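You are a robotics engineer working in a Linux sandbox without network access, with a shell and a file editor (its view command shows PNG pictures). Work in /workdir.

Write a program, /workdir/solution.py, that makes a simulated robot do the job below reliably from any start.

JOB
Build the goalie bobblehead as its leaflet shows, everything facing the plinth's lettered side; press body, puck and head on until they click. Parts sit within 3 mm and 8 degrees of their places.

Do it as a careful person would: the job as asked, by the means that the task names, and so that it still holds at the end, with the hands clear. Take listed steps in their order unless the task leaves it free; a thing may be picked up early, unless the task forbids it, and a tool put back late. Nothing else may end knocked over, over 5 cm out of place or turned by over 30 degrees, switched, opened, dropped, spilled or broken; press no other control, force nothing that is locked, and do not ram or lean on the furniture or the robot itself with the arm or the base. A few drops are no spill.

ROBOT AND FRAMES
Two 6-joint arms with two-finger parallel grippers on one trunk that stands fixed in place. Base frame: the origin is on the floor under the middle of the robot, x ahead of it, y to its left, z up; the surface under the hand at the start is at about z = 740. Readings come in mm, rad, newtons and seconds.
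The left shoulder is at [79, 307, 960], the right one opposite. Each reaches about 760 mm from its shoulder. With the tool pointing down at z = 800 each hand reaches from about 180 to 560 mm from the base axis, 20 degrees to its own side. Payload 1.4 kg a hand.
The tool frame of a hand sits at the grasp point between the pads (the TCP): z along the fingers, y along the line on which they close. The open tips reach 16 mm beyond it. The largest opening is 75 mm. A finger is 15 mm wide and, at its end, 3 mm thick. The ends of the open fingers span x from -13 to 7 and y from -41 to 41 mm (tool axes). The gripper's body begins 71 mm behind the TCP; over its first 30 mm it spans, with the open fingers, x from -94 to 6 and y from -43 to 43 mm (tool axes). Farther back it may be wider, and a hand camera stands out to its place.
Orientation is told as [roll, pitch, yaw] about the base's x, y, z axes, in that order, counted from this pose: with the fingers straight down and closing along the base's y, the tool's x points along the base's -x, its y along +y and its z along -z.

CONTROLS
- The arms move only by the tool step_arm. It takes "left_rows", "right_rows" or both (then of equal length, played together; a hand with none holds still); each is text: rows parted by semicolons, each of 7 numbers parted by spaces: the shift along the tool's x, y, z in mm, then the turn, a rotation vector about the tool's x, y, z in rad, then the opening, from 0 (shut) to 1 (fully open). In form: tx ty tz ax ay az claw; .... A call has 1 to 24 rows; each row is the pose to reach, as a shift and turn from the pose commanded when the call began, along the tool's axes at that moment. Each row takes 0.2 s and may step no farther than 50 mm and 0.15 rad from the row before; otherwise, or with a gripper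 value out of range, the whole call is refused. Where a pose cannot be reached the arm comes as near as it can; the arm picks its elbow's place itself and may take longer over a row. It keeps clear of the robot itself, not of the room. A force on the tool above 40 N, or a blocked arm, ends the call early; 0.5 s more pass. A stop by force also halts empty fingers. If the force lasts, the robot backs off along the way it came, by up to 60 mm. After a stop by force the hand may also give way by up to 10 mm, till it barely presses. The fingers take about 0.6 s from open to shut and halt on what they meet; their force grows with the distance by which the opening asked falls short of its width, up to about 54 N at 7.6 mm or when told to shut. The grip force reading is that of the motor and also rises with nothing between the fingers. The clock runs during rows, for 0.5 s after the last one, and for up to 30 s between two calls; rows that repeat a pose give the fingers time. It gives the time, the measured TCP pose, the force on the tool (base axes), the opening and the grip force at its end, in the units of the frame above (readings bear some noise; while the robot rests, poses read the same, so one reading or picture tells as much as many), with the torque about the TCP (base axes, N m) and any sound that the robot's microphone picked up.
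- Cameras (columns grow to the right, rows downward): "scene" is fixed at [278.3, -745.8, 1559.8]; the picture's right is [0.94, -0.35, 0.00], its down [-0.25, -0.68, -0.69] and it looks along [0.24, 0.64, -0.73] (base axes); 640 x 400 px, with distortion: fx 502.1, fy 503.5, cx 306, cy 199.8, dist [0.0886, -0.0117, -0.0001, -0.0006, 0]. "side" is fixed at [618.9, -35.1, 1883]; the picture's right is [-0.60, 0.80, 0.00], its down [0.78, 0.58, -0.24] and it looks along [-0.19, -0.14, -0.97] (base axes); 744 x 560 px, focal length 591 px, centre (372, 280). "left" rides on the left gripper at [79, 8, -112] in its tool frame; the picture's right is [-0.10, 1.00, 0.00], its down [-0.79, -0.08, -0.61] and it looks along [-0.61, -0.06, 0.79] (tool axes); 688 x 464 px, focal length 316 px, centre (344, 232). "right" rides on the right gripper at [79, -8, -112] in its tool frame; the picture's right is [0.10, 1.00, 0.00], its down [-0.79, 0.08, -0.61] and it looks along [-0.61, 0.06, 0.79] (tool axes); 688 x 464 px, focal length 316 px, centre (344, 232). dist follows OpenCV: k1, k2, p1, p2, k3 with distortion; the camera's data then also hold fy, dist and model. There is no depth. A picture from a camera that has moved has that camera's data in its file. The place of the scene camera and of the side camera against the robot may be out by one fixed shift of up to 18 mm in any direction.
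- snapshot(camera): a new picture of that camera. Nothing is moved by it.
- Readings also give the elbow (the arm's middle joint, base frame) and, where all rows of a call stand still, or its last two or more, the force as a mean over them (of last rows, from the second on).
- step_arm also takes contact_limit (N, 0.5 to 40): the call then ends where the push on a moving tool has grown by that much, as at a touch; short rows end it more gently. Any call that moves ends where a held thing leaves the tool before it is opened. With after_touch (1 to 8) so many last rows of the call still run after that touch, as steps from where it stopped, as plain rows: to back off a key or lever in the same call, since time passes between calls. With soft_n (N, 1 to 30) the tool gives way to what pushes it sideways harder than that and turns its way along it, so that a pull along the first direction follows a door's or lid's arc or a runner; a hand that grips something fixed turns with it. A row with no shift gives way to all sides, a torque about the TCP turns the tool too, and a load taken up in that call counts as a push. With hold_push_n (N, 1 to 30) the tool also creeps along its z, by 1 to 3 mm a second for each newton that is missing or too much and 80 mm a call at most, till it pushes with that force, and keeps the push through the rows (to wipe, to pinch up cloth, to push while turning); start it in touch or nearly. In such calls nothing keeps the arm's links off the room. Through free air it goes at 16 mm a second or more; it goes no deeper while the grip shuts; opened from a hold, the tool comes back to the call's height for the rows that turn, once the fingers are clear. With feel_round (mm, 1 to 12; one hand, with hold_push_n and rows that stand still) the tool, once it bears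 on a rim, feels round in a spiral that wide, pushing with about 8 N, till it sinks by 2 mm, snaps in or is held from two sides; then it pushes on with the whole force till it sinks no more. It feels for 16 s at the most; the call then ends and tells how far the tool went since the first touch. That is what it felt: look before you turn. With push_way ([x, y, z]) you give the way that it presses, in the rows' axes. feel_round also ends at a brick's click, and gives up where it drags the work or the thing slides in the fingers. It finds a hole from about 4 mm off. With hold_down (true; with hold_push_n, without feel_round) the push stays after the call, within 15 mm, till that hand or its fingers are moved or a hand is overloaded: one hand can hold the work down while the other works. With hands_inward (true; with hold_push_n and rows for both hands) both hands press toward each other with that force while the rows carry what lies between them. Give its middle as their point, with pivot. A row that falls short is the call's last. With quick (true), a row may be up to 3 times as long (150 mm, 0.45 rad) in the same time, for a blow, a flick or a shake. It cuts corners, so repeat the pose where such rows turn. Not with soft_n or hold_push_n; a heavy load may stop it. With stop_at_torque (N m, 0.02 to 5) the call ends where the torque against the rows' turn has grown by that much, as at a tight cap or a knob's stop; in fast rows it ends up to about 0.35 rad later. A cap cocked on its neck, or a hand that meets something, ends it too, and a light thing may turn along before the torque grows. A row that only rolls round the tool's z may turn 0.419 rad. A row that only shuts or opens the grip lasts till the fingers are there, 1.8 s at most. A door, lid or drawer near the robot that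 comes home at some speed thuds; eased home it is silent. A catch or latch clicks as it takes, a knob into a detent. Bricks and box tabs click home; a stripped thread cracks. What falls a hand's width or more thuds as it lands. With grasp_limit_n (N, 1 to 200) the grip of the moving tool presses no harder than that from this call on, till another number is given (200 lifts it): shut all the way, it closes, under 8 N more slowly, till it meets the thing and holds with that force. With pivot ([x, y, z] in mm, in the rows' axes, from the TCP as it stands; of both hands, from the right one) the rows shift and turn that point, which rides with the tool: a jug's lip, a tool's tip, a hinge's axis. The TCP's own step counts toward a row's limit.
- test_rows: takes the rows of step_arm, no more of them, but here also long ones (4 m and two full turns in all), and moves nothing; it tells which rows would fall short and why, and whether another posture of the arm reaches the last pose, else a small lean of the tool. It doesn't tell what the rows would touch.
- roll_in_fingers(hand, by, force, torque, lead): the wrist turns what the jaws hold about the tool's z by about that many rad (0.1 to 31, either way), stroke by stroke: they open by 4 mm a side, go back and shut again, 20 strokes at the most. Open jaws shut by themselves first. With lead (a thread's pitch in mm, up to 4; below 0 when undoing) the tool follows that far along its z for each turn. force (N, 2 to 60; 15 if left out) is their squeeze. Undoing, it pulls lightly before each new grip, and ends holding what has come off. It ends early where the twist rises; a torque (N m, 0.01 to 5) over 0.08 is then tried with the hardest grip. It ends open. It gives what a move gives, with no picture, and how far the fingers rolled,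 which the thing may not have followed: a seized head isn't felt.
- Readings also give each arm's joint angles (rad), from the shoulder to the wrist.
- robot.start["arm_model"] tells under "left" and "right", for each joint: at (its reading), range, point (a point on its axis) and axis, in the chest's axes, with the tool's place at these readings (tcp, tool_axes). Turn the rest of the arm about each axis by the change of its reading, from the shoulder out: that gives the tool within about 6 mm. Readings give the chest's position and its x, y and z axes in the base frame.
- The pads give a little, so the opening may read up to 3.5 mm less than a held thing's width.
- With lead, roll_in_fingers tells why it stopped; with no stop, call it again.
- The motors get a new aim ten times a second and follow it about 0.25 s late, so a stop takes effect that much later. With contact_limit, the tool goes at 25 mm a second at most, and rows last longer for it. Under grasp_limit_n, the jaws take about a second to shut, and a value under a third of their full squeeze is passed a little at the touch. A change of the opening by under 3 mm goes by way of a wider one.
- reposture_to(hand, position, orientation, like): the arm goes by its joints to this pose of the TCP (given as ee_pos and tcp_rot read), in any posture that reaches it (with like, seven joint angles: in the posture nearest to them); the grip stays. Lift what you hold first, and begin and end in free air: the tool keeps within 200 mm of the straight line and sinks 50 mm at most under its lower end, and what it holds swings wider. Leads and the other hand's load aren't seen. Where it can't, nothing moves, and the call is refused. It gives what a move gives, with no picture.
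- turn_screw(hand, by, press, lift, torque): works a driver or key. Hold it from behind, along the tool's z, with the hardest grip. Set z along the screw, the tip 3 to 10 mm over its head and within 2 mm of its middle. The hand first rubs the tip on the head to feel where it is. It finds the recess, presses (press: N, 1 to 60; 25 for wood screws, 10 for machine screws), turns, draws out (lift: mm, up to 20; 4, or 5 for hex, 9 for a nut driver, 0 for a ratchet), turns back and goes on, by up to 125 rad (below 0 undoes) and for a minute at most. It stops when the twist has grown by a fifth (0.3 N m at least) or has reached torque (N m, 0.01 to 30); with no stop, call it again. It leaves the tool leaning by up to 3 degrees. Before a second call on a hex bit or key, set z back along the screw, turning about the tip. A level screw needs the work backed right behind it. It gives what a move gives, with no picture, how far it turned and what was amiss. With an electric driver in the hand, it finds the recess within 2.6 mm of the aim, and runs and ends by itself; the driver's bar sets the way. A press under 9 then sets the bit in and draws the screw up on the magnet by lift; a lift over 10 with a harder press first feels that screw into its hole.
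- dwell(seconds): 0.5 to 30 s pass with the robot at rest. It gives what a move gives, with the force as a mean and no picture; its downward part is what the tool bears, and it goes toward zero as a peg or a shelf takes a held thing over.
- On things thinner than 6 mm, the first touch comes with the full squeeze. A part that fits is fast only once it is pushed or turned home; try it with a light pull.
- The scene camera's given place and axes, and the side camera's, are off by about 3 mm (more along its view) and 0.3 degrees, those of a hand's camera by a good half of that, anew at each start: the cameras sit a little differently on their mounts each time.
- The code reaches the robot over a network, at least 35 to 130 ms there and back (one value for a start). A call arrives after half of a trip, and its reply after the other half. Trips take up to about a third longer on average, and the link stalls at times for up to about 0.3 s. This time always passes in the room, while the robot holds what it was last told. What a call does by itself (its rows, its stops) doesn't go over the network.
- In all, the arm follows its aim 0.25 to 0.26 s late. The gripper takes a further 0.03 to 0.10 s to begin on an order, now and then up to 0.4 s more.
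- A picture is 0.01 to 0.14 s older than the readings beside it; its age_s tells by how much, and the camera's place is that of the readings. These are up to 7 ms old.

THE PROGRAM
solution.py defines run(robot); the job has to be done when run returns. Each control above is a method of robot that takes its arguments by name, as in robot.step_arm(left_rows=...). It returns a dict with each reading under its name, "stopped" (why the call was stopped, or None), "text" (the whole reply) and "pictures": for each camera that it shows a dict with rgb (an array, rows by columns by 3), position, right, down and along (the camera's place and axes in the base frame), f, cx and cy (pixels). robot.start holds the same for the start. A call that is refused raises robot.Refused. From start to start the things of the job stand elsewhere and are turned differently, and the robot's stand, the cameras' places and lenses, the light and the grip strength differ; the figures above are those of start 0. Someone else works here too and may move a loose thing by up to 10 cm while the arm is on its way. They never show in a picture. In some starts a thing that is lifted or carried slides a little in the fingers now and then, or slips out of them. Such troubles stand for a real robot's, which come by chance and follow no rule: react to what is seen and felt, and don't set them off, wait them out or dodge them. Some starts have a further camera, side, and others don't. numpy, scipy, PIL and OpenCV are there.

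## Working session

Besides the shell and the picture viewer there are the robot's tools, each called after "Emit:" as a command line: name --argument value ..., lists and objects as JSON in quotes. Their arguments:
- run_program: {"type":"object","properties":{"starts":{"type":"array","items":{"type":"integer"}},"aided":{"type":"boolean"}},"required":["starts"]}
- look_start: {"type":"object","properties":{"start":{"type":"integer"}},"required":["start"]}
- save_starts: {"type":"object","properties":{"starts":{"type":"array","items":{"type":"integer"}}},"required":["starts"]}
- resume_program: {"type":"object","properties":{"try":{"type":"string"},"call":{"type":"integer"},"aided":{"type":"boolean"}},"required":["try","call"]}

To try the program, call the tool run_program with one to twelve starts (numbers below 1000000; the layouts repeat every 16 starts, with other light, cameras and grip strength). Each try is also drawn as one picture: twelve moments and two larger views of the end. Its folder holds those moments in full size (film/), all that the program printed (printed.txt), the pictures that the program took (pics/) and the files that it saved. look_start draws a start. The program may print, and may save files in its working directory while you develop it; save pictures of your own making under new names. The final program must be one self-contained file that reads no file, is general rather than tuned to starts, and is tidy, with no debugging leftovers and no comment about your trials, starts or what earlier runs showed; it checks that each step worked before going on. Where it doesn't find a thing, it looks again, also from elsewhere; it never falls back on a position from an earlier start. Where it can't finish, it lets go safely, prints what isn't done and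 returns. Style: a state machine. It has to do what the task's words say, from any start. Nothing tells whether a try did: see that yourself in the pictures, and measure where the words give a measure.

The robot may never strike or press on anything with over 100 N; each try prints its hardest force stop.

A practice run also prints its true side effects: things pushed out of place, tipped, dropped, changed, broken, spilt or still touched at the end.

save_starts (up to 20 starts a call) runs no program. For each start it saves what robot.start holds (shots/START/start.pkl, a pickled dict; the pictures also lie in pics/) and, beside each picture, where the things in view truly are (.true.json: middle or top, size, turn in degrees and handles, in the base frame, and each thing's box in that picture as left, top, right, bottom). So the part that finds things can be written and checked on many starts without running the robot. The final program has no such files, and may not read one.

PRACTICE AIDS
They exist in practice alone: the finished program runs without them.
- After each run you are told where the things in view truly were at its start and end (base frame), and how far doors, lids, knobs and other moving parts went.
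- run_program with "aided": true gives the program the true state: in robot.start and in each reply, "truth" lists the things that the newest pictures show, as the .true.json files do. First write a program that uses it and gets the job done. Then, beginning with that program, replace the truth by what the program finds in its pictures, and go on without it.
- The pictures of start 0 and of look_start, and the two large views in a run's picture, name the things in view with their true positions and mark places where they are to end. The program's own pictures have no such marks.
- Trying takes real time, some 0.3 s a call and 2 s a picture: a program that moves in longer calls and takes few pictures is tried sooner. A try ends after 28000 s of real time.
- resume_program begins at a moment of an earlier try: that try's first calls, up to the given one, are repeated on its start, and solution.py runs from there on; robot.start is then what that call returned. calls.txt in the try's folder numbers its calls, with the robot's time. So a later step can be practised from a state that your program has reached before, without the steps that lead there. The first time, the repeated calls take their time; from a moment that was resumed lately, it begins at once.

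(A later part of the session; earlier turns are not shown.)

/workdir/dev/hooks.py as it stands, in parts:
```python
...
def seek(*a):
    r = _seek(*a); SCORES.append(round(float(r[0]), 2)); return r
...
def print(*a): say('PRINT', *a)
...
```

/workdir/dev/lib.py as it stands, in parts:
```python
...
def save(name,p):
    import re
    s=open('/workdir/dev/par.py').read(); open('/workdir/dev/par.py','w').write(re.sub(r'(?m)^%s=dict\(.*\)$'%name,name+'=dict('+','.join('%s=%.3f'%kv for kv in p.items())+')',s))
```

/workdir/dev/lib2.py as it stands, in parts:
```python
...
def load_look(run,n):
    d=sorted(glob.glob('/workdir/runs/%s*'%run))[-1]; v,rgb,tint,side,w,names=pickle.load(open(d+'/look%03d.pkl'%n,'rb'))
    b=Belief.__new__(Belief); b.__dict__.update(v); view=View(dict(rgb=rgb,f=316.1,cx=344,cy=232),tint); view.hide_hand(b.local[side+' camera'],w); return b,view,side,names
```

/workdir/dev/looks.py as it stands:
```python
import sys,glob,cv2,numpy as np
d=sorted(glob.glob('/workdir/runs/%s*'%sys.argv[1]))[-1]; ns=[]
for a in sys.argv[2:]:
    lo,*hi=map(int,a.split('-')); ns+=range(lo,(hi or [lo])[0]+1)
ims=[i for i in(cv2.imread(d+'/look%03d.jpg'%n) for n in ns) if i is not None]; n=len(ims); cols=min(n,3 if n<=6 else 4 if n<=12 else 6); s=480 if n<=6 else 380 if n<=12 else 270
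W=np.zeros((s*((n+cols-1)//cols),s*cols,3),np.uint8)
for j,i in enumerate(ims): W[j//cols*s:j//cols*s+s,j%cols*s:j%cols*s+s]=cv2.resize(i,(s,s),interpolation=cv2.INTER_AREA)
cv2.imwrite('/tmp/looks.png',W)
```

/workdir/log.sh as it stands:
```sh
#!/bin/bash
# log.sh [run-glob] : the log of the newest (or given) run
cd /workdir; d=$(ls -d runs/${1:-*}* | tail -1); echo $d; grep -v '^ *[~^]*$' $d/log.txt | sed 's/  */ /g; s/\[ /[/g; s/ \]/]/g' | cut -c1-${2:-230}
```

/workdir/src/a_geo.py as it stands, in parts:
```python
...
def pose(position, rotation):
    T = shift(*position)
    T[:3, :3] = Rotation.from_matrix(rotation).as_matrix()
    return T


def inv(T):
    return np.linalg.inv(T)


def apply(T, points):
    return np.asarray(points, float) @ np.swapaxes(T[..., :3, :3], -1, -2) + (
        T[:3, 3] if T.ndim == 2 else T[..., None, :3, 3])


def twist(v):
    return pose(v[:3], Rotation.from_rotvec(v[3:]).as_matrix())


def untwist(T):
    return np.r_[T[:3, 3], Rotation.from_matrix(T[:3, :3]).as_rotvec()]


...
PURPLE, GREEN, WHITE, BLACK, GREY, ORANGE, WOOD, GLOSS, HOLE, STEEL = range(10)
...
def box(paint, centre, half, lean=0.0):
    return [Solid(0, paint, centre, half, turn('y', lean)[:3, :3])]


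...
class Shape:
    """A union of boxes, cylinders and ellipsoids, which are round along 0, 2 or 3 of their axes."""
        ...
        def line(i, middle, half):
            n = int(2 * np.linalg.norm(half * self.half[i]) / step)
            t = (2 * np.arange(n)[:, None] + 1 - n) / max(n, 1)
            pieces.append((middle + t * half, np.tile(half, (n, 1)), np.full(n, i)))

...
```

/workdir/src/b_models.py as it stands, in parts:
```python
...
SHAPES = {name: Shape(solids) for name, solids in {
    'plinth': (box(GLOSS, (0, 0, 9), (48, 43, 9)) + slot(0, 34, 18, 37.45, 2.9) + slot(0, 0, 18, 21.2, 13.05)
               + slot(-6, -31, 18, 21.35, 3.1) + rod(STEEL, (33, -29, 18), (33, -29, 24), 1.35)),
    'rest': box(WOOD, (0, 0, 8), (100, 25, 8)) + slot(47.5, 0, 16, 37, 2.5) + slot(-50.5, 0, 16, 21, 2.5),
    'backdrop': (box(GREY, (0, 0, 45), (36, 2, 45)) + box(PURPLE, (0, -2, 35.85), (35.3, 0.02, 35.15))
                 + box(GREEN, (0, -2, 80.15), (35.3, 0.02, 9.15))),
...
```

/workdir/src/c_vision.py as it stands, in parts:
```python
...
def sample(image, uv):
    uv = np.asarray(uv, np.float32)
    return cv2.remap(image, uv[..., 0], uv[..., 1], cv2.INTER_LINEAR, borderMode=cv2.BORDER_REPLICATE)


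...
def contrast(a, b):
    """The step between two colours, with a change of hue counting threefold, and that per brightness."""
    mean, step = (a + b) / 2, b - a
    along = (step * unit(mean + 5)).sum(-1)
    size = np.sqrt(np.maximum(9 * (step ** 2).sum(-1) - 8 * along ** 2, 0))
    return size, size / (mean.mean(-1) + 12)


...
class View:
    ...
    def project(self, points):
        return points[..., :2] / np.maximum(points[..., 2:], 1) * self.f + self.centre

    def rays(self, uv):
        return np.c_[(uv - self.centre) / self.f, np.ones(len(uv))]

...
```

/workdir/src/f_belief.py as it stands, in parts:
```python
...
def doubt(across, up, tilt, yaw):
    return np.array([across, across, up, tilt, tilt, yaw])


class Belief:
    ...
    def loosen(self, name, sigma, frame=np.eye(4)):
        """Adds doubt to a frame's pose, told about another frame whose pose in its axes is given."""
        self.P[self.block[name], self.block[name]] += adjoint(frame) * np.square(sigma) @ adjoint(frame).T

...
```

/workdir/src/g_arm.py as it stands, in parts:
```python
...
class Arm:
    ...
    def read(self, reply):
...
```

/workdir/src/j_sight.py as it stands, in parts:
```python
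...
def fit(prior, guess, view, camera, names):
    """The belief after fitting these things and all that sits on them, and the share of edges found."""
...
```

```bash
cd /workdir && ./log.sh 013 | head -150
```

```text
runs/013_start1
[0] == start ['backdrop'] t=0
[5] == survey ['backdrop'] t=10
[20] recognise 1 plinth 0.82 [444. -153.] -90
[20] == choose ['backdrop'] t=34
[22] recognise 2 rest 0.65 [460. -352.] -84
[22] == reach ['backdrop'] t=40 right backdrop to plinth z52 p0.40 c12 [0. 34.]
[24] look 3 ('backdrop',) [0.58, 0.58] {'rest': 0.76, 'backdrop': 0.84, 'stick': 0.87} [0.5 -0.7 1.3 0.7 0.3 0.2]
[26] look 4 ('backdrop',) [0.59, 0.57] {'rest': 0.78, 'backdrop': 0.79, 'stick': 0.8} [-0.2 -0.1 -0.2 0.1 -0.1 0.2]
[27] steer 1 [1.1 1.3 1.2 -0.2 -0.2 -0.1] -> [1.2 0.3 1. 0.1 -0.1 -0.1] 0.6
[28] TRUTH backdrop board [477.0, -394.0, 791.0] -84.0 -> [483.0, -394.0, 791.0] -84.0 tilt 8 [746.0, 836.0]
[29] look 5 ('backdrop',) [0.57, 0.57] {'rest': 0.79, 'backdrop': 0.63, 'stick': 0.75} [0.2 -0.1 0.2 -0.1 -0.2 -0.]
[31] steer 2 [-1.6 2.3 1. 0.2 -0.1 -0.] -> [-0.5 0.1 1.4 0.8 0.1 -0.7] 0.7
[31] == grasp ['backdrop'] t=55 w=74.9
[34] look 6 ('backdrop',) [0.8, 0.86] {'backdrop': 0.84} [-0.2 -0.8 1.7 -5.3 -0.1 -0.6]
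[34] == carry ['backdrop'] t=59 w=71.3
[36] look 7 ('backdrop', 'plinth') [0.81, 0.87, 0.76, 0.77] {'backdrop': 0.86, 'plinth': 0.87} [-0.1 3.6 1.4 5.3 0.4 1.1] [-0.5 0.3 -0.6 -0. 0.2 -0.]
[36] == align ['backdrop'] t=65 w=71.3
[38] look 8 ('backdrop', 'plinth') [0.8, 0.82, 0.78, 0.79] {'backdrop': 0.85, 'plinth': 0.79} [0. -0.1 0.1 0.1 0. 0.] [-0.2 0.5 0. 0.2 0.1 0.1]
[40] steer 2 [0.6 2.9 -7.1 -0.1 -0.2 -0.3] -> [0.6 -0.4 -0.8 -0.5 -0.1 -0.] 1.0
[41] look 9 ('backdrop', 'plinth') [0.76, 0.82, 0.73, 0.73] {'backdrop': 0.87, 'plinth': 0.92} [0.3 -3.9 -1.2 -5.6 0. -0.] [0.6 -0. -0.2 0. -0. 0.1]
[43] steer 2 [0.9 3. 0.4 5.1 -0.1 0.] -> [-0.2 -0.2 0.7 0.6 -1.4 0.4] 1.1
[44] look 10 ('backdrop', 'plinth') [0.78, 0.85, 0.73, 0.75] {'backdrop': 0.73, 'plinth': 0.93} [0.4 -2.2 -0.4 -2.8 0.1 0.5] [0.1 0. 0.6 -0. 0.1 0.]
[53] steer 9 [-0.7 2.1 1.7 3.3 -1.4 -0.2] -> [0. -0.4 0. 2.7 -1.4 -0.6] 1.6
[54] look 11 ('backdrop', 'plinth') [0.76, 0.84, 0.67, 0.7] {'backdrop': 0.84, 'plinth': 0.89} [-0.6 5.8 2.2 8.4 -0. -0.4] [-0.2 -0.1 -0. -0. 0. 0.]
[59] steer 5 [0.4 -5.7 -1.4 -5.7 -1.4 -0.1] -> [-0.3 0. 0.3 -0.3 0.2 0.4] 0.7
[59] == insert ['backdrop'] t=92 w=71.3
[62] == press ['backdrop'] t=95 <<run_path>.Arm object at 0x7f72a5152c10> backdrop [[-0.02 1. 0. 478.72]
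 [-1. -0.02 0. -160.17]
 [0. 0. 1. 746.]
 [0. 0. 0. 1.]] 2 w=71.3
[63] press 2 h -3.4 -> -7.6 [0.1 -1.8] [0.3 -1.6] F [0.8 1.2 8.8]
[63] == press ['backdrop'] t=97 <<run_path>.Arm object at 0x7f72a5152c10> backdrop [[-0.02 1. 0. 478.72]
 [-1. -0.02 0. -160.17]
 [0. 0. 1. 746.]
 [0. 0. 0. 1.]] 5 w=71.3
[64] press 5 h -7.6 -> -9.7 [0.3 -1.6] [0.3 -1.5] F [0. 1.7 9.6]
[66] == align ['backdrop'] t=102 w=71.3
[68] look 12 ('backdrop', 'plinth') [0.61, 0.66, 0.41, 0.55] {'backdrop': 0.78, 'plinth': 0.68} [0. 0. 0. 0. -0. -0.] [7.5 4.5 0.6 0. 0. 0.4]
[71] steer 3 [4.7 10.4 -2.2 1. 0.6 0.5] -> [0.4 -0.1 -0.2 -1.1 2. 0.1] 1.2
[72] look 13 ('backdrop', 'plinth') [0.64, 0.68, 0.39, 0.53] {'backdrop': 0.76, 'plinth': 0.62} [0. 0. -0. -0. 0. 0.1] [3.2 6.4 0.1 0. -0.1 -0.6]
[74] steer 2 [4.1 6.5 -0.4 -1.1 1.9 -0.6] -> [-0.3 1.4 2.1 -0.8 -0.6 0.1] 1.1
[75] look 14 ('backdrop', 'plinth') [0.65, 0.69, 0.5, 0.53] {'backdrop': 0.7, 'plinth': 0.48} [-0. 0. 0. 0.1 0. 0.] [0.7 0.2 0.4 0. 0. 0.]
[77] steer 2 [0.3 1.6 2.5 -0.8 -0.6 0.1] -> [-0.3 -0.1 0.1 -1.3 -0.5 0.2] 0.8
[78] look 15 ('backdrop', 'plinth') [0.67, 0.74, 0.47, 0.53] {'backdrop': 0.85, 'plinth': 0.53} [0.9 4.1 2.4 6.4 -0.4 -0.8] [0.2 0. 0. -0. -0. 0.]
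[86] steer 8 [-1. -3.7 -1.9 -7.7 -0.1 1.] -> [-0. 0.5 0.9 -0.7 1.8 -0.2] 1.0
[86] == insert ['backdrop'] t=124 w=71.3
[89] == press ['backdrop'] t=126 <<run_path>.Arm object at 0x7f72a5152c10> backdrop [[-0.03 1. 0. 489.56]
 [-1. -0.03 0. -171.96]
 [0. 0. 1. 746.]
 [0. 0. 0. 1.]] 2 w=71.3
[90] press 2 h -2.4 -> -5.4 [1.1 -3.2] [1.3 -2.8] F [2.4 0.9 10.8]
[90] == press ['backdrop'] t=128 <<run_path>.Arm object at 0x7f72a5152c10> backdrop [[-0.03 1. 0. 489.56]
 [-1. -0.03 0. -171.96]
 [0. 0. 1. 746.]
 [0. 0. 0. 1.]] 5 w=71.3
[91] press 5 h -5.4 -> -6.7 [1.3 -2.8] [1.3 -2.5] F [0.6 1.3 9.7]
[93] == align ['backdrop'] t=133 w=71.3
[95] look 16 ('backdrop', 'plinth') [0.69, 0.73, 0.49, 0.53] {'backdrop': 0.86, 'plinth': 0.66} [-0. -0.1 0.2 0.2 0. 0.] [3. -0.8 0.4 -0.1 -0.2 -0.]
[101] steer 6 [1.9 1.8 -5.3 -0.1 0. -0.1] -> [0. -0.8 -0.8 -0.5 0.6 -0.1] 1.1
[102] look 17 ('backdrop', 'plinth') [0.65, 0.81, 0.63, 0.7] {'backdrop': 0.83, 'plinth': 0.8} [-0.6 -8. -2.8 -11.8 0.2 0.4] [-2. -4.4 -0.8 0.2 0. 0.4]
[106] steer 4 [-1.5 1.4 1.6 11.5 0.4 -0.] -> [0.2 -0.2 -0.5 -1.2 -1.3 -0.8] 1.3
[107] look 18 ('backdrop', 'plinth') [0.74, 0.85, 0.71, 0.73] {'backdrop': 0.77, 'plinth': 0.95} [0.8 -4.2 -0.4 -4.6 -0. 0.1] [1.3 -0.9 -0.3 0. -0. 0.]
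[114] steer 7 [0.5 3.9 -0. 3.4 -1.2 -0.9] -> [0.1 -0.1 -0.6 2.5 -1.4 0.2] 1.5
[115] look 19 ('backdrop', 'plinth') [0.75, 0.86, 0.67, 0.73] {'backdrop': 0.83, 'plinth': 0.88} [-0.9 3.7 0.5 3.8 -0.1 -0.9] [-0.2 6.2 -0.2 0. 0. 0.1]
[124] steer 9 [0.6 2.7 -1.2 -1.2 -1.2 1.3] -> [-0.3 0.4 0.1 -1.6 -0.7 0.3] 0.9
[124] == insert ['backdrop'] t=167 w=71.2
[129] == press ['backdrop'] t=172 <<run_path>.Arm object at 0x7f72a5152c10> backdrop [[-0.02 1. 0. 490.59]
 [-1. -0.02 0. -171.68]
 [0. -0. 1. 746.]
 [0. 0. 0. 1.]] 2 w=71.2
[130] press 2 h 0.0 -> -0.4 [0.9 -1.2] [0.7 -1.4] F [-6.4 -0.5 7.7]
[130] == press ['backdrop'] t=174 <<run_path>.Arm object at 0x7f72a5152c10> backdrop [[-0.02 1. 0. 490.59]
 [-1. -0.02 0. -171.68]
 [0. -0. 1. 746.]
 [0. 0. 0. 1.]] 5 w=71.2
[131] press 5 h -0.4 -> -2.1 [0.7 -1.4] [1.2 -3.7] F [-1.8 -1.9 12.9]
[133] == align ['backdrop'] t=178 w=71.2
[135] look 20 ('backdrop', 'plinth') [0.87, 0.89, 0.67, 0.75] {'backdrop': 0.79, 'plinth': 0.94} [-0. 0.1 0. 0.1 0.1 0.2] [0.2 -6.3 0.1 -0. 0.1 -0.]
[136] steer 1 [0.2 -5. -7.9 -0.3 -0.1 -0.2] -> [-0.1 0.7 0.7 1.1 -0.1 -0.2] 1.0
[137] look 21 ('backdrop', 'plinth') [0.74, 0.81, 0.71, 0.71] {'backdrop': 0.77, 'plinth': 0.95} [0.7 -3.8 -0.4 -4.1 -0.1 -0.6] [-0.1 -0. -0. 0. 0.1 0.1]
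[141] steer 4 [-1. 3.9 1.3 5.2 0.1 0.5] -> [-0.2 -0.1 0.5 0.5 -1.3 0.1] 0.8
[142] look 22 ('backdrop', 'plinth') [0.74, 0.88, 0.66, 0.68] {'backdrop': 0.85, 'plinth': 0.96} [-0.7 3.9 0.7 4.4 0.2 0.8] [0.2 -0.4 0.2 0. 0.1 -0.]
[145] steer 3 [0.6 -3.4 0.2 -4. -1.5 -0.7] -> [-0.1 0.3 -0.3 -0. -0.5 0.4] 1.1
[146] look 23 ('backdrop', 'plinth') [0.78, 0.83, 0.69, 0.7] {'backdrop': 0.8, 'plinth': 0.94} [-0. -0. 0. 0. 0. 0.1] [0.7 0. -0.2 -0. -0. 0.]
[147] steer 1 [0.6 -0.2 -0.5 -0. -0.6 0.4] -> [0.2 -0. -0.2 -0. -0.4 0.1] 0.3
[147] == insert ['backdrop'] t=193 w=71.2
[152] == press ['backdrop'] t=198 <<run_path>.Arm object at 0x7f72a5152c10> backdrop [[-0.02 1. 0. 484.12]
 [-1. -0.02 0. -172.24]
 [0. -0. 1. 746.]
 [0. 0. 0. 1.]] 2 w=71.2
[153] press 2 h -0.3 -> -2.5 [0.4 -1.5] [-0.8 -1.] F [-1.8 -0.8 16.]
[153] == press ['backdrop'] t=200 <<run_path>.Arm object at 0x7f72a5152c10> backdrop [[-0.02 1. 0. 484.12]
 [-1. -0.02 0. -172.24]
 [0. -0. 1. 746.]
 [0. 0. 0. 1.]] 5 w=71.2
[154] press 5 h -2.5 -> -3.2 [-0.8 -1.] [0.3 -0.7] F [-3.3 -0.6 16.9]
[156] == align ['backdrop'] t=204 w=71.2
[158] look 24 ('backdrop', 'plinth') [0.86, 0.89, 0.78, 0.77] {'backdrop': 0.83, 'plinth': 0.95} [-0. 0. -0. -0. 0. 0.] [0.5 0.3 -0.2 0.1 0. 0.1]
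[163] steer 5 [1.3 0.6 -8.3 -0.2 -0.1 0.] -> [0.4 0.2 0.4 0.2 0.4 -0.2] 1.1
[164] look 25 ('backdrop', 'plinth') [0.74, 0.86, 0.73, 0.72] {'backdrop': 0.75, 'plinth': 0.93} [0.2 -3. -0.5 -3.7 -0.4 -1.7] [-0. 0.1 0.3 -0. 0. 0.]
[167] steer 3 [0.1 2.9 1.3 3.9 0.7 1.5] -> [-0.4 -0.5 -0.2 -0.5 -0.1 -0.] 1.1
[168] look 26 ('backdrop', 'plinth') [0.78, 0.87, 0.6, 0.69] {'backdrop': 0.78, 'plinth': 0.82} [-0.2 2.6 0.5 3.1 0.6 2.6] [0.2 6.1 0.3 0.1 0. 0.2]
[170] steer 2 [0.1 3.8 -0.7 -3.5 -0.6 -2.5] -> [-0.3 0.4 0.4 0. 0.2 0.3] 0.5
[171] look 27 ('backdrop', 'plinth') [0.86, 0.85, 0.68, 0.73] {'backdrop': 0.81, 'plinth': 0.82} [-0. 0. 0. 0.1 -0. -0.2] [0.4 0.5 -0.3 0. -0. 0.]
[171] == insert ['backdrop'] t=219 w=71.2
[176] == press ['backdrop'] t=224 <<run_path>.Arm object at 0x7f72a5152c10> backdrop [[-0.02 1. 0. 490.43]
 [-1. -0.02 0. -172.85]
 [0. -0. 1. 746.]
 [0. 0. 0. 1.]] 2 w=71.2
[177] press 2 h -0.3 -> -2.1 [-0.6 -0.] [1.5 -5.8] F [-2. -0.6 8.2]
[177] == press ['backdrop'] t=226 <<run_path>.Arm object at 0x7f72a5152c10> backdrop [[-0.02 1. 0. 490.43]
 [-1. -0.02 0. -172.85]
 [0. -0. 1. 746.]
 [0. 0. 0. 1.]] 5 w=71.2
[178] press 5 h -2.1 -> -5.3 [1.5 -5.8] [2.3 -10.4] F [-0.7 -0.6 9.2]
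[180] == align ['backdrop'] t=231 w=71.2
[182] look 28 ('backdrop', 'plinth') [0.86, 0.86, 0.68, 0.76] {'backdrop': 0.79, 'plinth': 0.95} [-0. 0. 0. 0. -0. -0.1] [-0.9 -7.5 -0.3 0. 0. -0.]
[183] steer 1 [-2. -7.3 -8.8 -0.3 -0.1 0.2] -> [-0. 0.4 1. 1.6 -0.6 -0.2] 0.9
[184] look 29 ('backdrop', 'plinth') [0.75, 0.86, 0.76, 0.76] {'backdrop': 0.77, 'plinth': 0.91} [0.3 -2.4 -0.4 -2.9 -0. -0.1] [-0.3 0.1 0. -0. 0. 0.1]
[187] steer 3 [-0.7 2.5 1.5 4.4 -0.5 -0.] -> [-0.3 0.2 -0.6 0.7 -1.8 -0.] 1.2
[188] look 30 ('backdrop', 'plinth') [0.75, 0.79, 0.66, 0.69] {'backdrop': 0.68, 'plinth': 0.96} [-0. -0. 0. -0. -0.1 -0.5] [0.6 0.4 0.7 0. -0. -0.1]
[191] steer 3 [0.1 0.9 0.1 0.8 -1.7 0.4] -> [0. -0.5 -0.4 0.5 -1.5 -0.1] 0.9
[192] look 31 ('backdrop', 'plinth') [0.77, 0.84, 0.62, 0.68] {'backdrop': 0.81, 'plinth': 0.87} [-0.4 2.2 0.4 2.6 -0.1 -0.5] [0. 6.6 0. -0. 0. -0.]
[194] steer 2 [0.5 4.2 -0.9 -2.1 -1.4 0.4] -> [0. -0.3 -0.2 -0.2 -0.1 -0.4] 0.6
[194] == insert ['backdrop'] t=245 w=71.2
[199] == press ['backdrop'] t=250 <<run_path>.Arm object at 0x7f72a5152c10> backdrop [[-0.02 1. 0. 489.5]
 [-1. -0.02 0. -172.16]
 [0. -0. 1. 746.]
 [0. 0. 0. 1.]] 2 w=71.2
[200] press 2 h -1.0 -> -2.8 [1.1 -0.7] [1.4 -6.9] F [-0.4 -0.5 9.]
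[200] == press ['backdrop'] t=252 <<run_path>.Arm object at 0x7f72a5152c10> backdrop [[-0.02 1. 0. 489.5]
 [-1. -0.02 0. -172.16]
 [0. -0. 1. 746.]
 [0. 0. 0. 1.]] 5 w=71.2
[201] press 5 h -2.8 -> -4.8 [1.4 -6.9] [2.2 -8.6] F [-0.1 -2.2 10.3]
[203] == align ['backdrop'] t=256 w=71.2
[205] look 32 ('backdrop', 'plinth') [0.86, 0.88, 0.66, 0.74] {'backdrop': 0.76, 'plinth': 0.95} [-0. 0.1 0. 0.1 0.1 0.1] [-0.1 -6.5 0. -0. 0.1 -0.1]
[211] steer 6 [-1.2 -5.8 -5.9 -0. 0.1 -0.2] -> [-0.1 -0.3 0.1 1.1 -0.5 0.4] 0.8
[212] look 33 ('backdrop', 'plinth') [0.74, 0.85, 0.73, 0.75] {'backdrop': 0.78, 'plinth': 0.95} [0.8 -3.6 -0.3 -3.7 0.1 0.6] [0.4 -0.5 -0.5 -0. -0. 0.1]
[217] steer 5 [-0.6 2.5 0.1 4.7 -0.6 -0.2] -> [-0. -0. 0.3 0.9 -2.1 0.1] 1.2
[218] look 34 ('backdrop', 'plinth') [0.78, 0.76, 0.67, 0.7] {'backdrop': 0.73, 'plinth': 0.96} [-0. -0. -0. -0. -0. -0.1] [0.1 0.3 0.5 0. -0. -0.]
[222] steer 4 [-0.1 0.7 0.8 0.9 -2. 0.2] -> [-0.2 0.5 0.7 0.8 -2.2 0.3] 1.3
[223] look 35 ('backdrop', 'plinth') [0.78, 0.8, 0.67, 0.7] {'backdrop': 0.76, 'plinth': 0.93} [0. -0. 0. 0. -0. -0.] [0.2 -0.1 -0.2 0. 0. -0.]
[226] steer 3 [0. 0.4 0.5 0.9 -2.1 0.3] -> [-0.2 0.1 0.2 0.8 -2. 0.1] 1.2
[226] == insert ['backdrop'] t=282 w=71.2
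[231] == press ['backdrop'] t=286 <<run_path>.Arm object at 0x7f72a5152c10> backdrop [[-0.02 1. 0. 482.55]
 [-1. -0.02 0. -172.02]
 [0. -0. 1. 746.]
 [0. 0. 0. 1.]] 2 w=71.2
```

```bash
cd /workdir && python3 dev/looks.py 013 3-14; ls runs/013_start1 | head -20; ls runs/013_start1/film
```

```text
calls.txt
drives.pkl
film
film.png
ground.png
log.txt
look001.jpg
look001.pkl
look002.jpg
look002.pkl
look003.jpg
look003.pkl
look004.jpg
look004.pkl
look005.jpg
look005.pkl
look006.jpg
look006.pkl
look007.jpg
look007.pkl
00_0s.png
01_17s.png
02_46s.png
03_65s.png
04_82s.png
05_105s.png
06_125s.png
07_158s.png
08_187s.png
09_220s.png
10_274s.png
11_313s.png
```

View /tmp/looks.png

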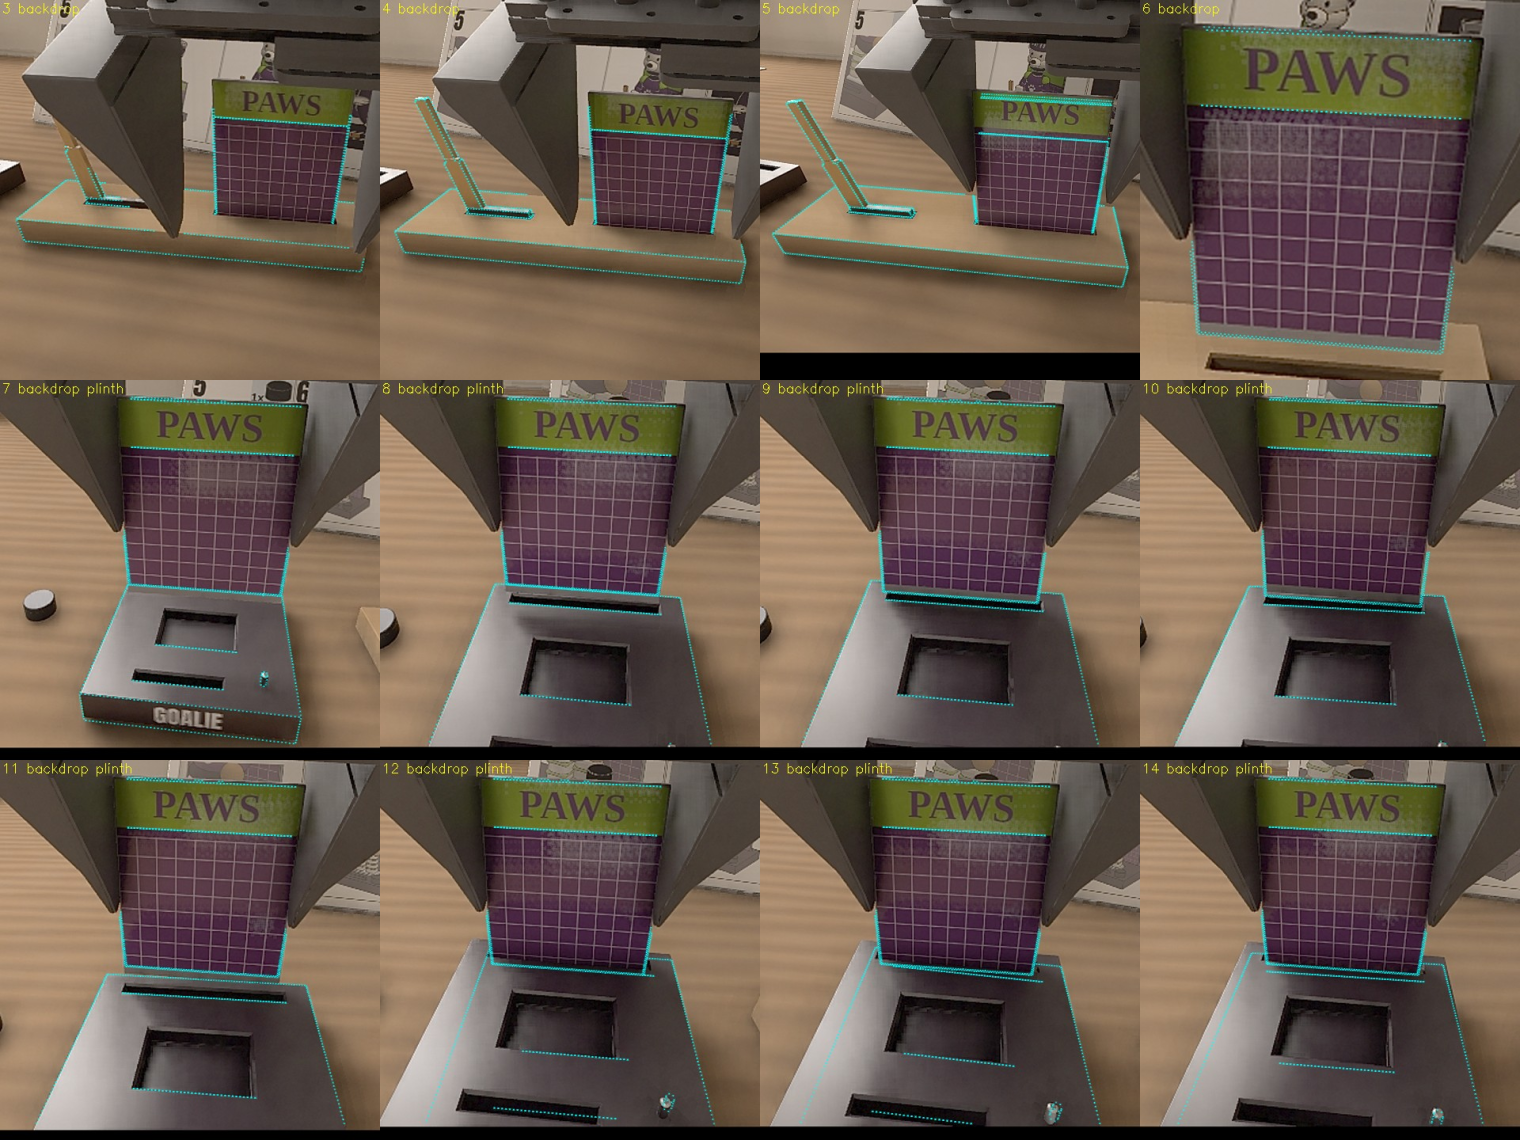

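```bash
cd /workdir && cat > /tmp/a.py <<'E'
exec(open('/workdir/dev/lib2.py').read())
ims=[]
for run,n in (('013',9),('013',21),('013',25),('013',6)):
    b,view,side,names=load_look(run,n); cam=side+' camera'
    if n==9: print(untwist(b.local['backdrop']))
    sh=Shape(box(GREY,(0,0,45),(36,2,45))+box(PURPLE,(0,-2,37.8),(35.3,.02,33.2))+box(GREEN,(0,-2,80.15),(35.3,.02,9.15))); SHAPES['backdrop']=sh
    b.loosen('backdrop',doubt(3,3,.1,.1),inv(b.local['backdrop']))
    s,g=seek(b,view,cam,'backdrop'); f,shs=fit(b,g,view,cam,['backdrop']); print(s,shs)
    T=f.pose('backdrop',cam); k=5
    X,Z=np.meshgrid(np.arange(-42,42,1/k),np.arange(96,-8,-1/k)); uv=view.project(apply(T,np.dstack([X,0*X-2,Z])))
    im=(255*(sample(view.rgb,uv)/255)**.6).astype(np.uint8).copy()
    for z in range(0,91,10): cv2.line(im,(0,int((96-z)*k)),(25,int((96-z)*k)),(0,255,255))
    for x in (-36,0,36): cv2.line(im,(int((x+42)*k),500),(int((x+42)*k),520),(0,255,255))
    ims.append(im)
Image.fromarray(np.hstack(ims)).save('/tmp/o.png')
E
python3 /tmp/a.py
```

```text
[13.3  -0.59 48.91  1.99 -2.02 -0.42]
0.8530969991954025 {'backdrop': np.float64(0.8904382470119522)}
0.8542181112878556 {'backdrop': np.float64(0.7801556420233463)}
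0.8656013685829915 {'backdrop': np.float64(0.7964774951076321)}
0.8497691112325573 {'backdrop': np.float64(0.8950495049504951)}
```

View /tmp/o.png

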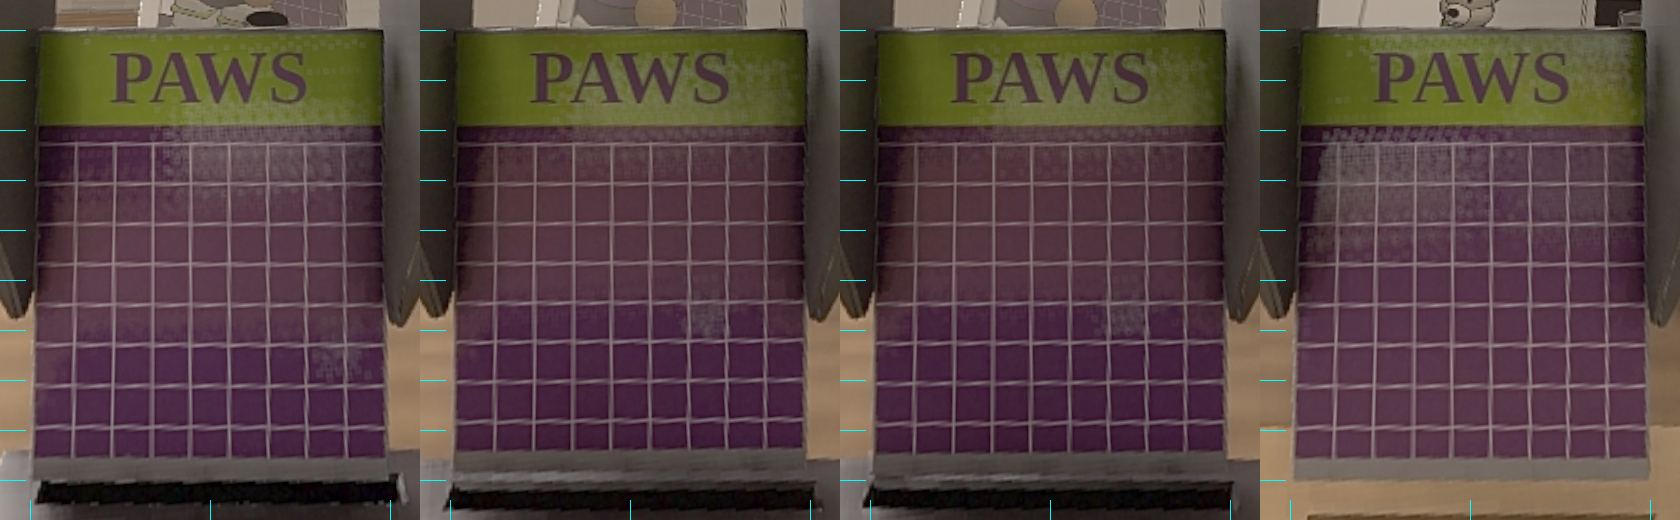

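```bash
cd /workdir && cat > /tmp/a.py <<'E'
exec(open('/workdir/dev/lib2.py').read())
from scipy.optimize import least_squares
ims=[];D=[]
for run,n in (('013',9),('013',21),('013',25),('013',6),('013',7)):
    b,view,side,names=load_look(run,n); cam=side+' camera'
    sh=Shape(box(GREY,(0,0,45),(36,2,45))+box(PURPLE,(0,-2,37.8),(35.3,.02,33.2))+box(GREEN,(0,-2,80.15),(35.3,.02,9.15))); SHAPES['backdrop']=sh
    b.loosen('backdrop',doubt(3,3,.1,.1),inv(b.local['backdrop']))
    s,g=seek(b,view,cam,'backdrop'); f,shs=fit(b,g,view,cam,['backdrop'])
    T=f.pose('backdrop',cam); G=view.rgb[...,1]
    # ridge points
    pts=[]
    t=np.arange(-2.5,2.51,.1)
    for j in range(8):
        for i in range(9):
            x=(i-4)*7.75; z=10.7+8.08*j
            uv=view.project(apply(T,np.c_[x+0*t,0*t-2,z+t])); p=sample(G,uv[None])[0]; w=np.maximum(p-(p.max()+np.median(p))/2,0); pts.append((0,j,*(w@uv/w.sum())))
    for j in range(8):
        for i in range(8):
            x=(i-3.5)*7.75; z=7+8.08*j
            uv=view.project(apply(T,np.c_[x+t,0*t-2,z+0*t])); p=sample(G,uv[None])[0]; w=np.maximum(p-(p.max()+np.median(p))/2,0); pts.append((1,i,*(w@uv/w.sum())))
    pts=np.array(pts)
    def onplane(T,uv):
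        r=view.rays(uv)@T[:3,:3]; e=inv(T)[:3,3]; return e+r*((-2-e[1])/r[:,1])[:,None]
    def res(v):
        P=onplane(T@twist(v[:6]),pts[:,2:]); return np.where(pts[:,0]==0,P[:,2]-10.7-v[6]*pts[:,1],P[:,0]-7.8*(pts[:,1]-3.5))
    r=least_squares(res,[0,0,0,0,0,0,8.08],loss='soft_l1',f_scale=.1); print(r.x,np.median(np.abs(r.fun))); T=T@twist(r.x[:6]); k=5
    X,Z=np.meshgrid(np.arange(-42,42,1/k),np.arange(98,-8,-1/k)); uv=view.project(apply(T,np.dstack([X,0*X-2,Z])))
    R=sample(view.rgb,uv); im=(255*(R/255)**.6).astype(np.uint8).copy(); ims.append(im)
    def edges(p,c):
        d=contrast(p[:-2],p[2:])[1]; k=np.flatnonzero((d==ndimage.maximum_filter1d(d,5))&(d>.04)); return [(round(float(c[i+1]),1),round(float(d[i]),2)) for i in k]
    print(' z',[e for e in edges(R[:,60:100].mean(1),Z[:,0]) if e[0]>69 or e[0]<7])
    for z in(2,15,80): print(' x',z,[e for e in edges(R[int((98-z-1)*k):int((98-z+1)*k)].mean(0),X[0]) if abs(e[0])>33])
Image.fromarray(np.hstack(ims[1:])).save('/tmp/o.png')
E
python3 /tmp/a.py
```

```text
[-0.16  0.08 -0.52 -0.04 -0.   -0.    8.  ] 0.0618808567443061
 z [(97.4, 0.1), (96.2, 0.14), (94.2, 0.38), (93.4, 0.48), (91.4, 0.29), (90.6, 0.88), (89.8, 1.32), (89.0, 0.51), (87.0, 0.1), (78.2, 0.04), (70.4, 1.1), (5.0, 0.64), (3.8, 0.1), (2.2, 0.07), (1.4, 0.04), (-0.2, 1.13), (-4.0, 0.59), (-6.2, 0.05), (-7.6, 0.3)]
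 x 2 [(-41.2, 0.06), (-38.0, 0.06), (-37.0, 0.04), (-35.4, 0.61), (33.6, 0.04), (35.8, 0.31), (37.8, 0.41), (38.8, 0.3), (40.2, 0.04), (41.2, 0.06)]
 x 15 [(-35.2, 0.93), (-33.2, 0.14), (33.2, 0.06), (35.0, 0.87)]
 x 80 [(-41.0, 0.08), (-39.4, 0.1), (-38.6, 0.1), (-37.2, 0.11), (-35.8, 0.45), (-35.0, 0.42), (34.4, 0.45), (35.6, 1.26), (37.8, 0.39), (38.8, 0.29), (40.8, 0.12), (41.4, 0.1)]
[-0.18  1.6   0.1   0.    0.    0.02  7.98] 0.05544601078478628
 z [(90.6, 0.5), (89.6, 1.26), (78.0, 0.04), (76.2, 0.05), (74.8, 0.07), (72.6, 0.07), (70.4, 1.06), (5.0, 0.71), (3.6, 0.09), (2.2, 0.07), (0.6, 0.6), (-1.4, 0.59), (-2.2, 0.18), (-3.2, 1.1), (-7.0, 1.0)]
 x 2 [(-41.4, 0.1), (-40.0, 0.16), (-38.8, 0.04), (-37.8, 0.22), (-35.6, 0.77), (33.2, 0.05), (33.8, 0.04), (35.6, 0.26), (37.2, 0.06), (38.2, 0.07), (38.8, 0.07), (40.0, 0.06), (40.8, 0.08), (41.6, 0.05)]
 x 15 [(-36.2, 0.35), (-35.0, 1.3), (34.8, 0.9), (35.8, 0.68)]
 x 80 [(-41.8, 0.05), (-39.8, 0.11), (-39.0, 0.17), (-38.2, 0.13), (-37.2, 0.13), (-35.2, 0.41), (-34.6, 0.39), (-33.4, 0.09), (33.6, 0.26), (35.6, 1.09), (37.4, 0.24), (38.0, 0.23), (39.0, 0.34), (41.4, 0.13)]
[-0.17  0.98 -0.11 -0.02  0.    0.01  7.98] 0.05084768776944126
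 z [(90.4, 0.46), (89.6, 1.26), (83.8, 0.04), (76.2, 0.06), (74.8, 0.06), (72.6, 0.05), (70.4, 1.04), (5.0, 0.72), (3.6, 0.13), (2.2, 0.08), (0.6, 0.43), (-0.4, 0.32), (-1.2, 0.15), (-2.2, 1.06), (-6.0, 0.64), (-7.6, 0.22)]
 x 2 [(-41.0, 0.09), (-39.8, 0.06), (-37.8, 0.11), (-35.6, 0.91), (-34.0, 0.04), (35.8, 0.21), (37.2, 0.13), (38.4, 0.04), (39.8, 0.04)]
 x 15 [(-35.0, 1.28), (34.8, 0.88), (35.8, 0.65)]
 x 80 [(-41.6, 0.07), (-40.4, 0.09), (-38.6, 0.1), (-37.0, 0.08), (-35.2, 0.44), (-34.6, 0.44), (-33.4, 0.08), (35.6, 1.05), (37.6, 0.3), (38.8, 0.31), (41.2, 0.14)]
[ 0.08  0.06 -0.59 -0.04  0.    0.01  8.01] 0.06514913245374432
 z [(90.4, 1.27), (88.6, 0.48), (86.8, 0.13), (85.8, 0.06), (84.6, 0.13), (76.2, 0.16), (75.0, 0.17), (72.8, 0.13), (70.4, 1.12), (5.0, 0.64), (0.6, 0.35), (-6.2, 0.82), (-7.0, 0.34), (-7.6, 0.47)]
 x 2 [(-35.4, 0.48), (36.0, 0.35), (37.6, 0.04)]
 x 15 [(-35.2, 1.04), (35.2, 0.88)]
 x 80 [(-41.0, 0.08), (-39.8, 0.11), (-37.6, 0.12), (-36.8, 0.11), (-35.0, 0.45), (35.6, 1.17), (37.8, 0.32), (39.0, 0.2), (39.8, 0.18), (41.2, 0.1)]
[-0.08  0.07 -0.48 -0.04  0.    0.    8.  ] 0.07007088917608861
 z [(89.8, 1.47), (89.0, 0.51), (70.4, 1.09), (5.0, 0.57), (0.4, 0.29), (-0.6, 0.05)]
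 x 2 [(-40.2, 0.04), (-36.4, 0.5), (-35.8, 0.43), (33.2, 0.05), (35.6, 0.55), (36.2, 0.71)]
 x 15 [(-35.2, 0.89), (33.2, 0.07), (35.2, 0.76)]
 x 80 [(-41.6, 0.05), (-41.0, 0.05), (-40.2, 0.08), (-39.2, 0.1), (-38.0, 0.07), (-36.6, 0.12), (-35.0, 0.48), (-34.4, 0.43), (-33.2, 0.1), (34.4, 0.37), (35.6, 1.76), (37.8, 0.33), (39.4, 0.36), (41.0, 0.13)]
```

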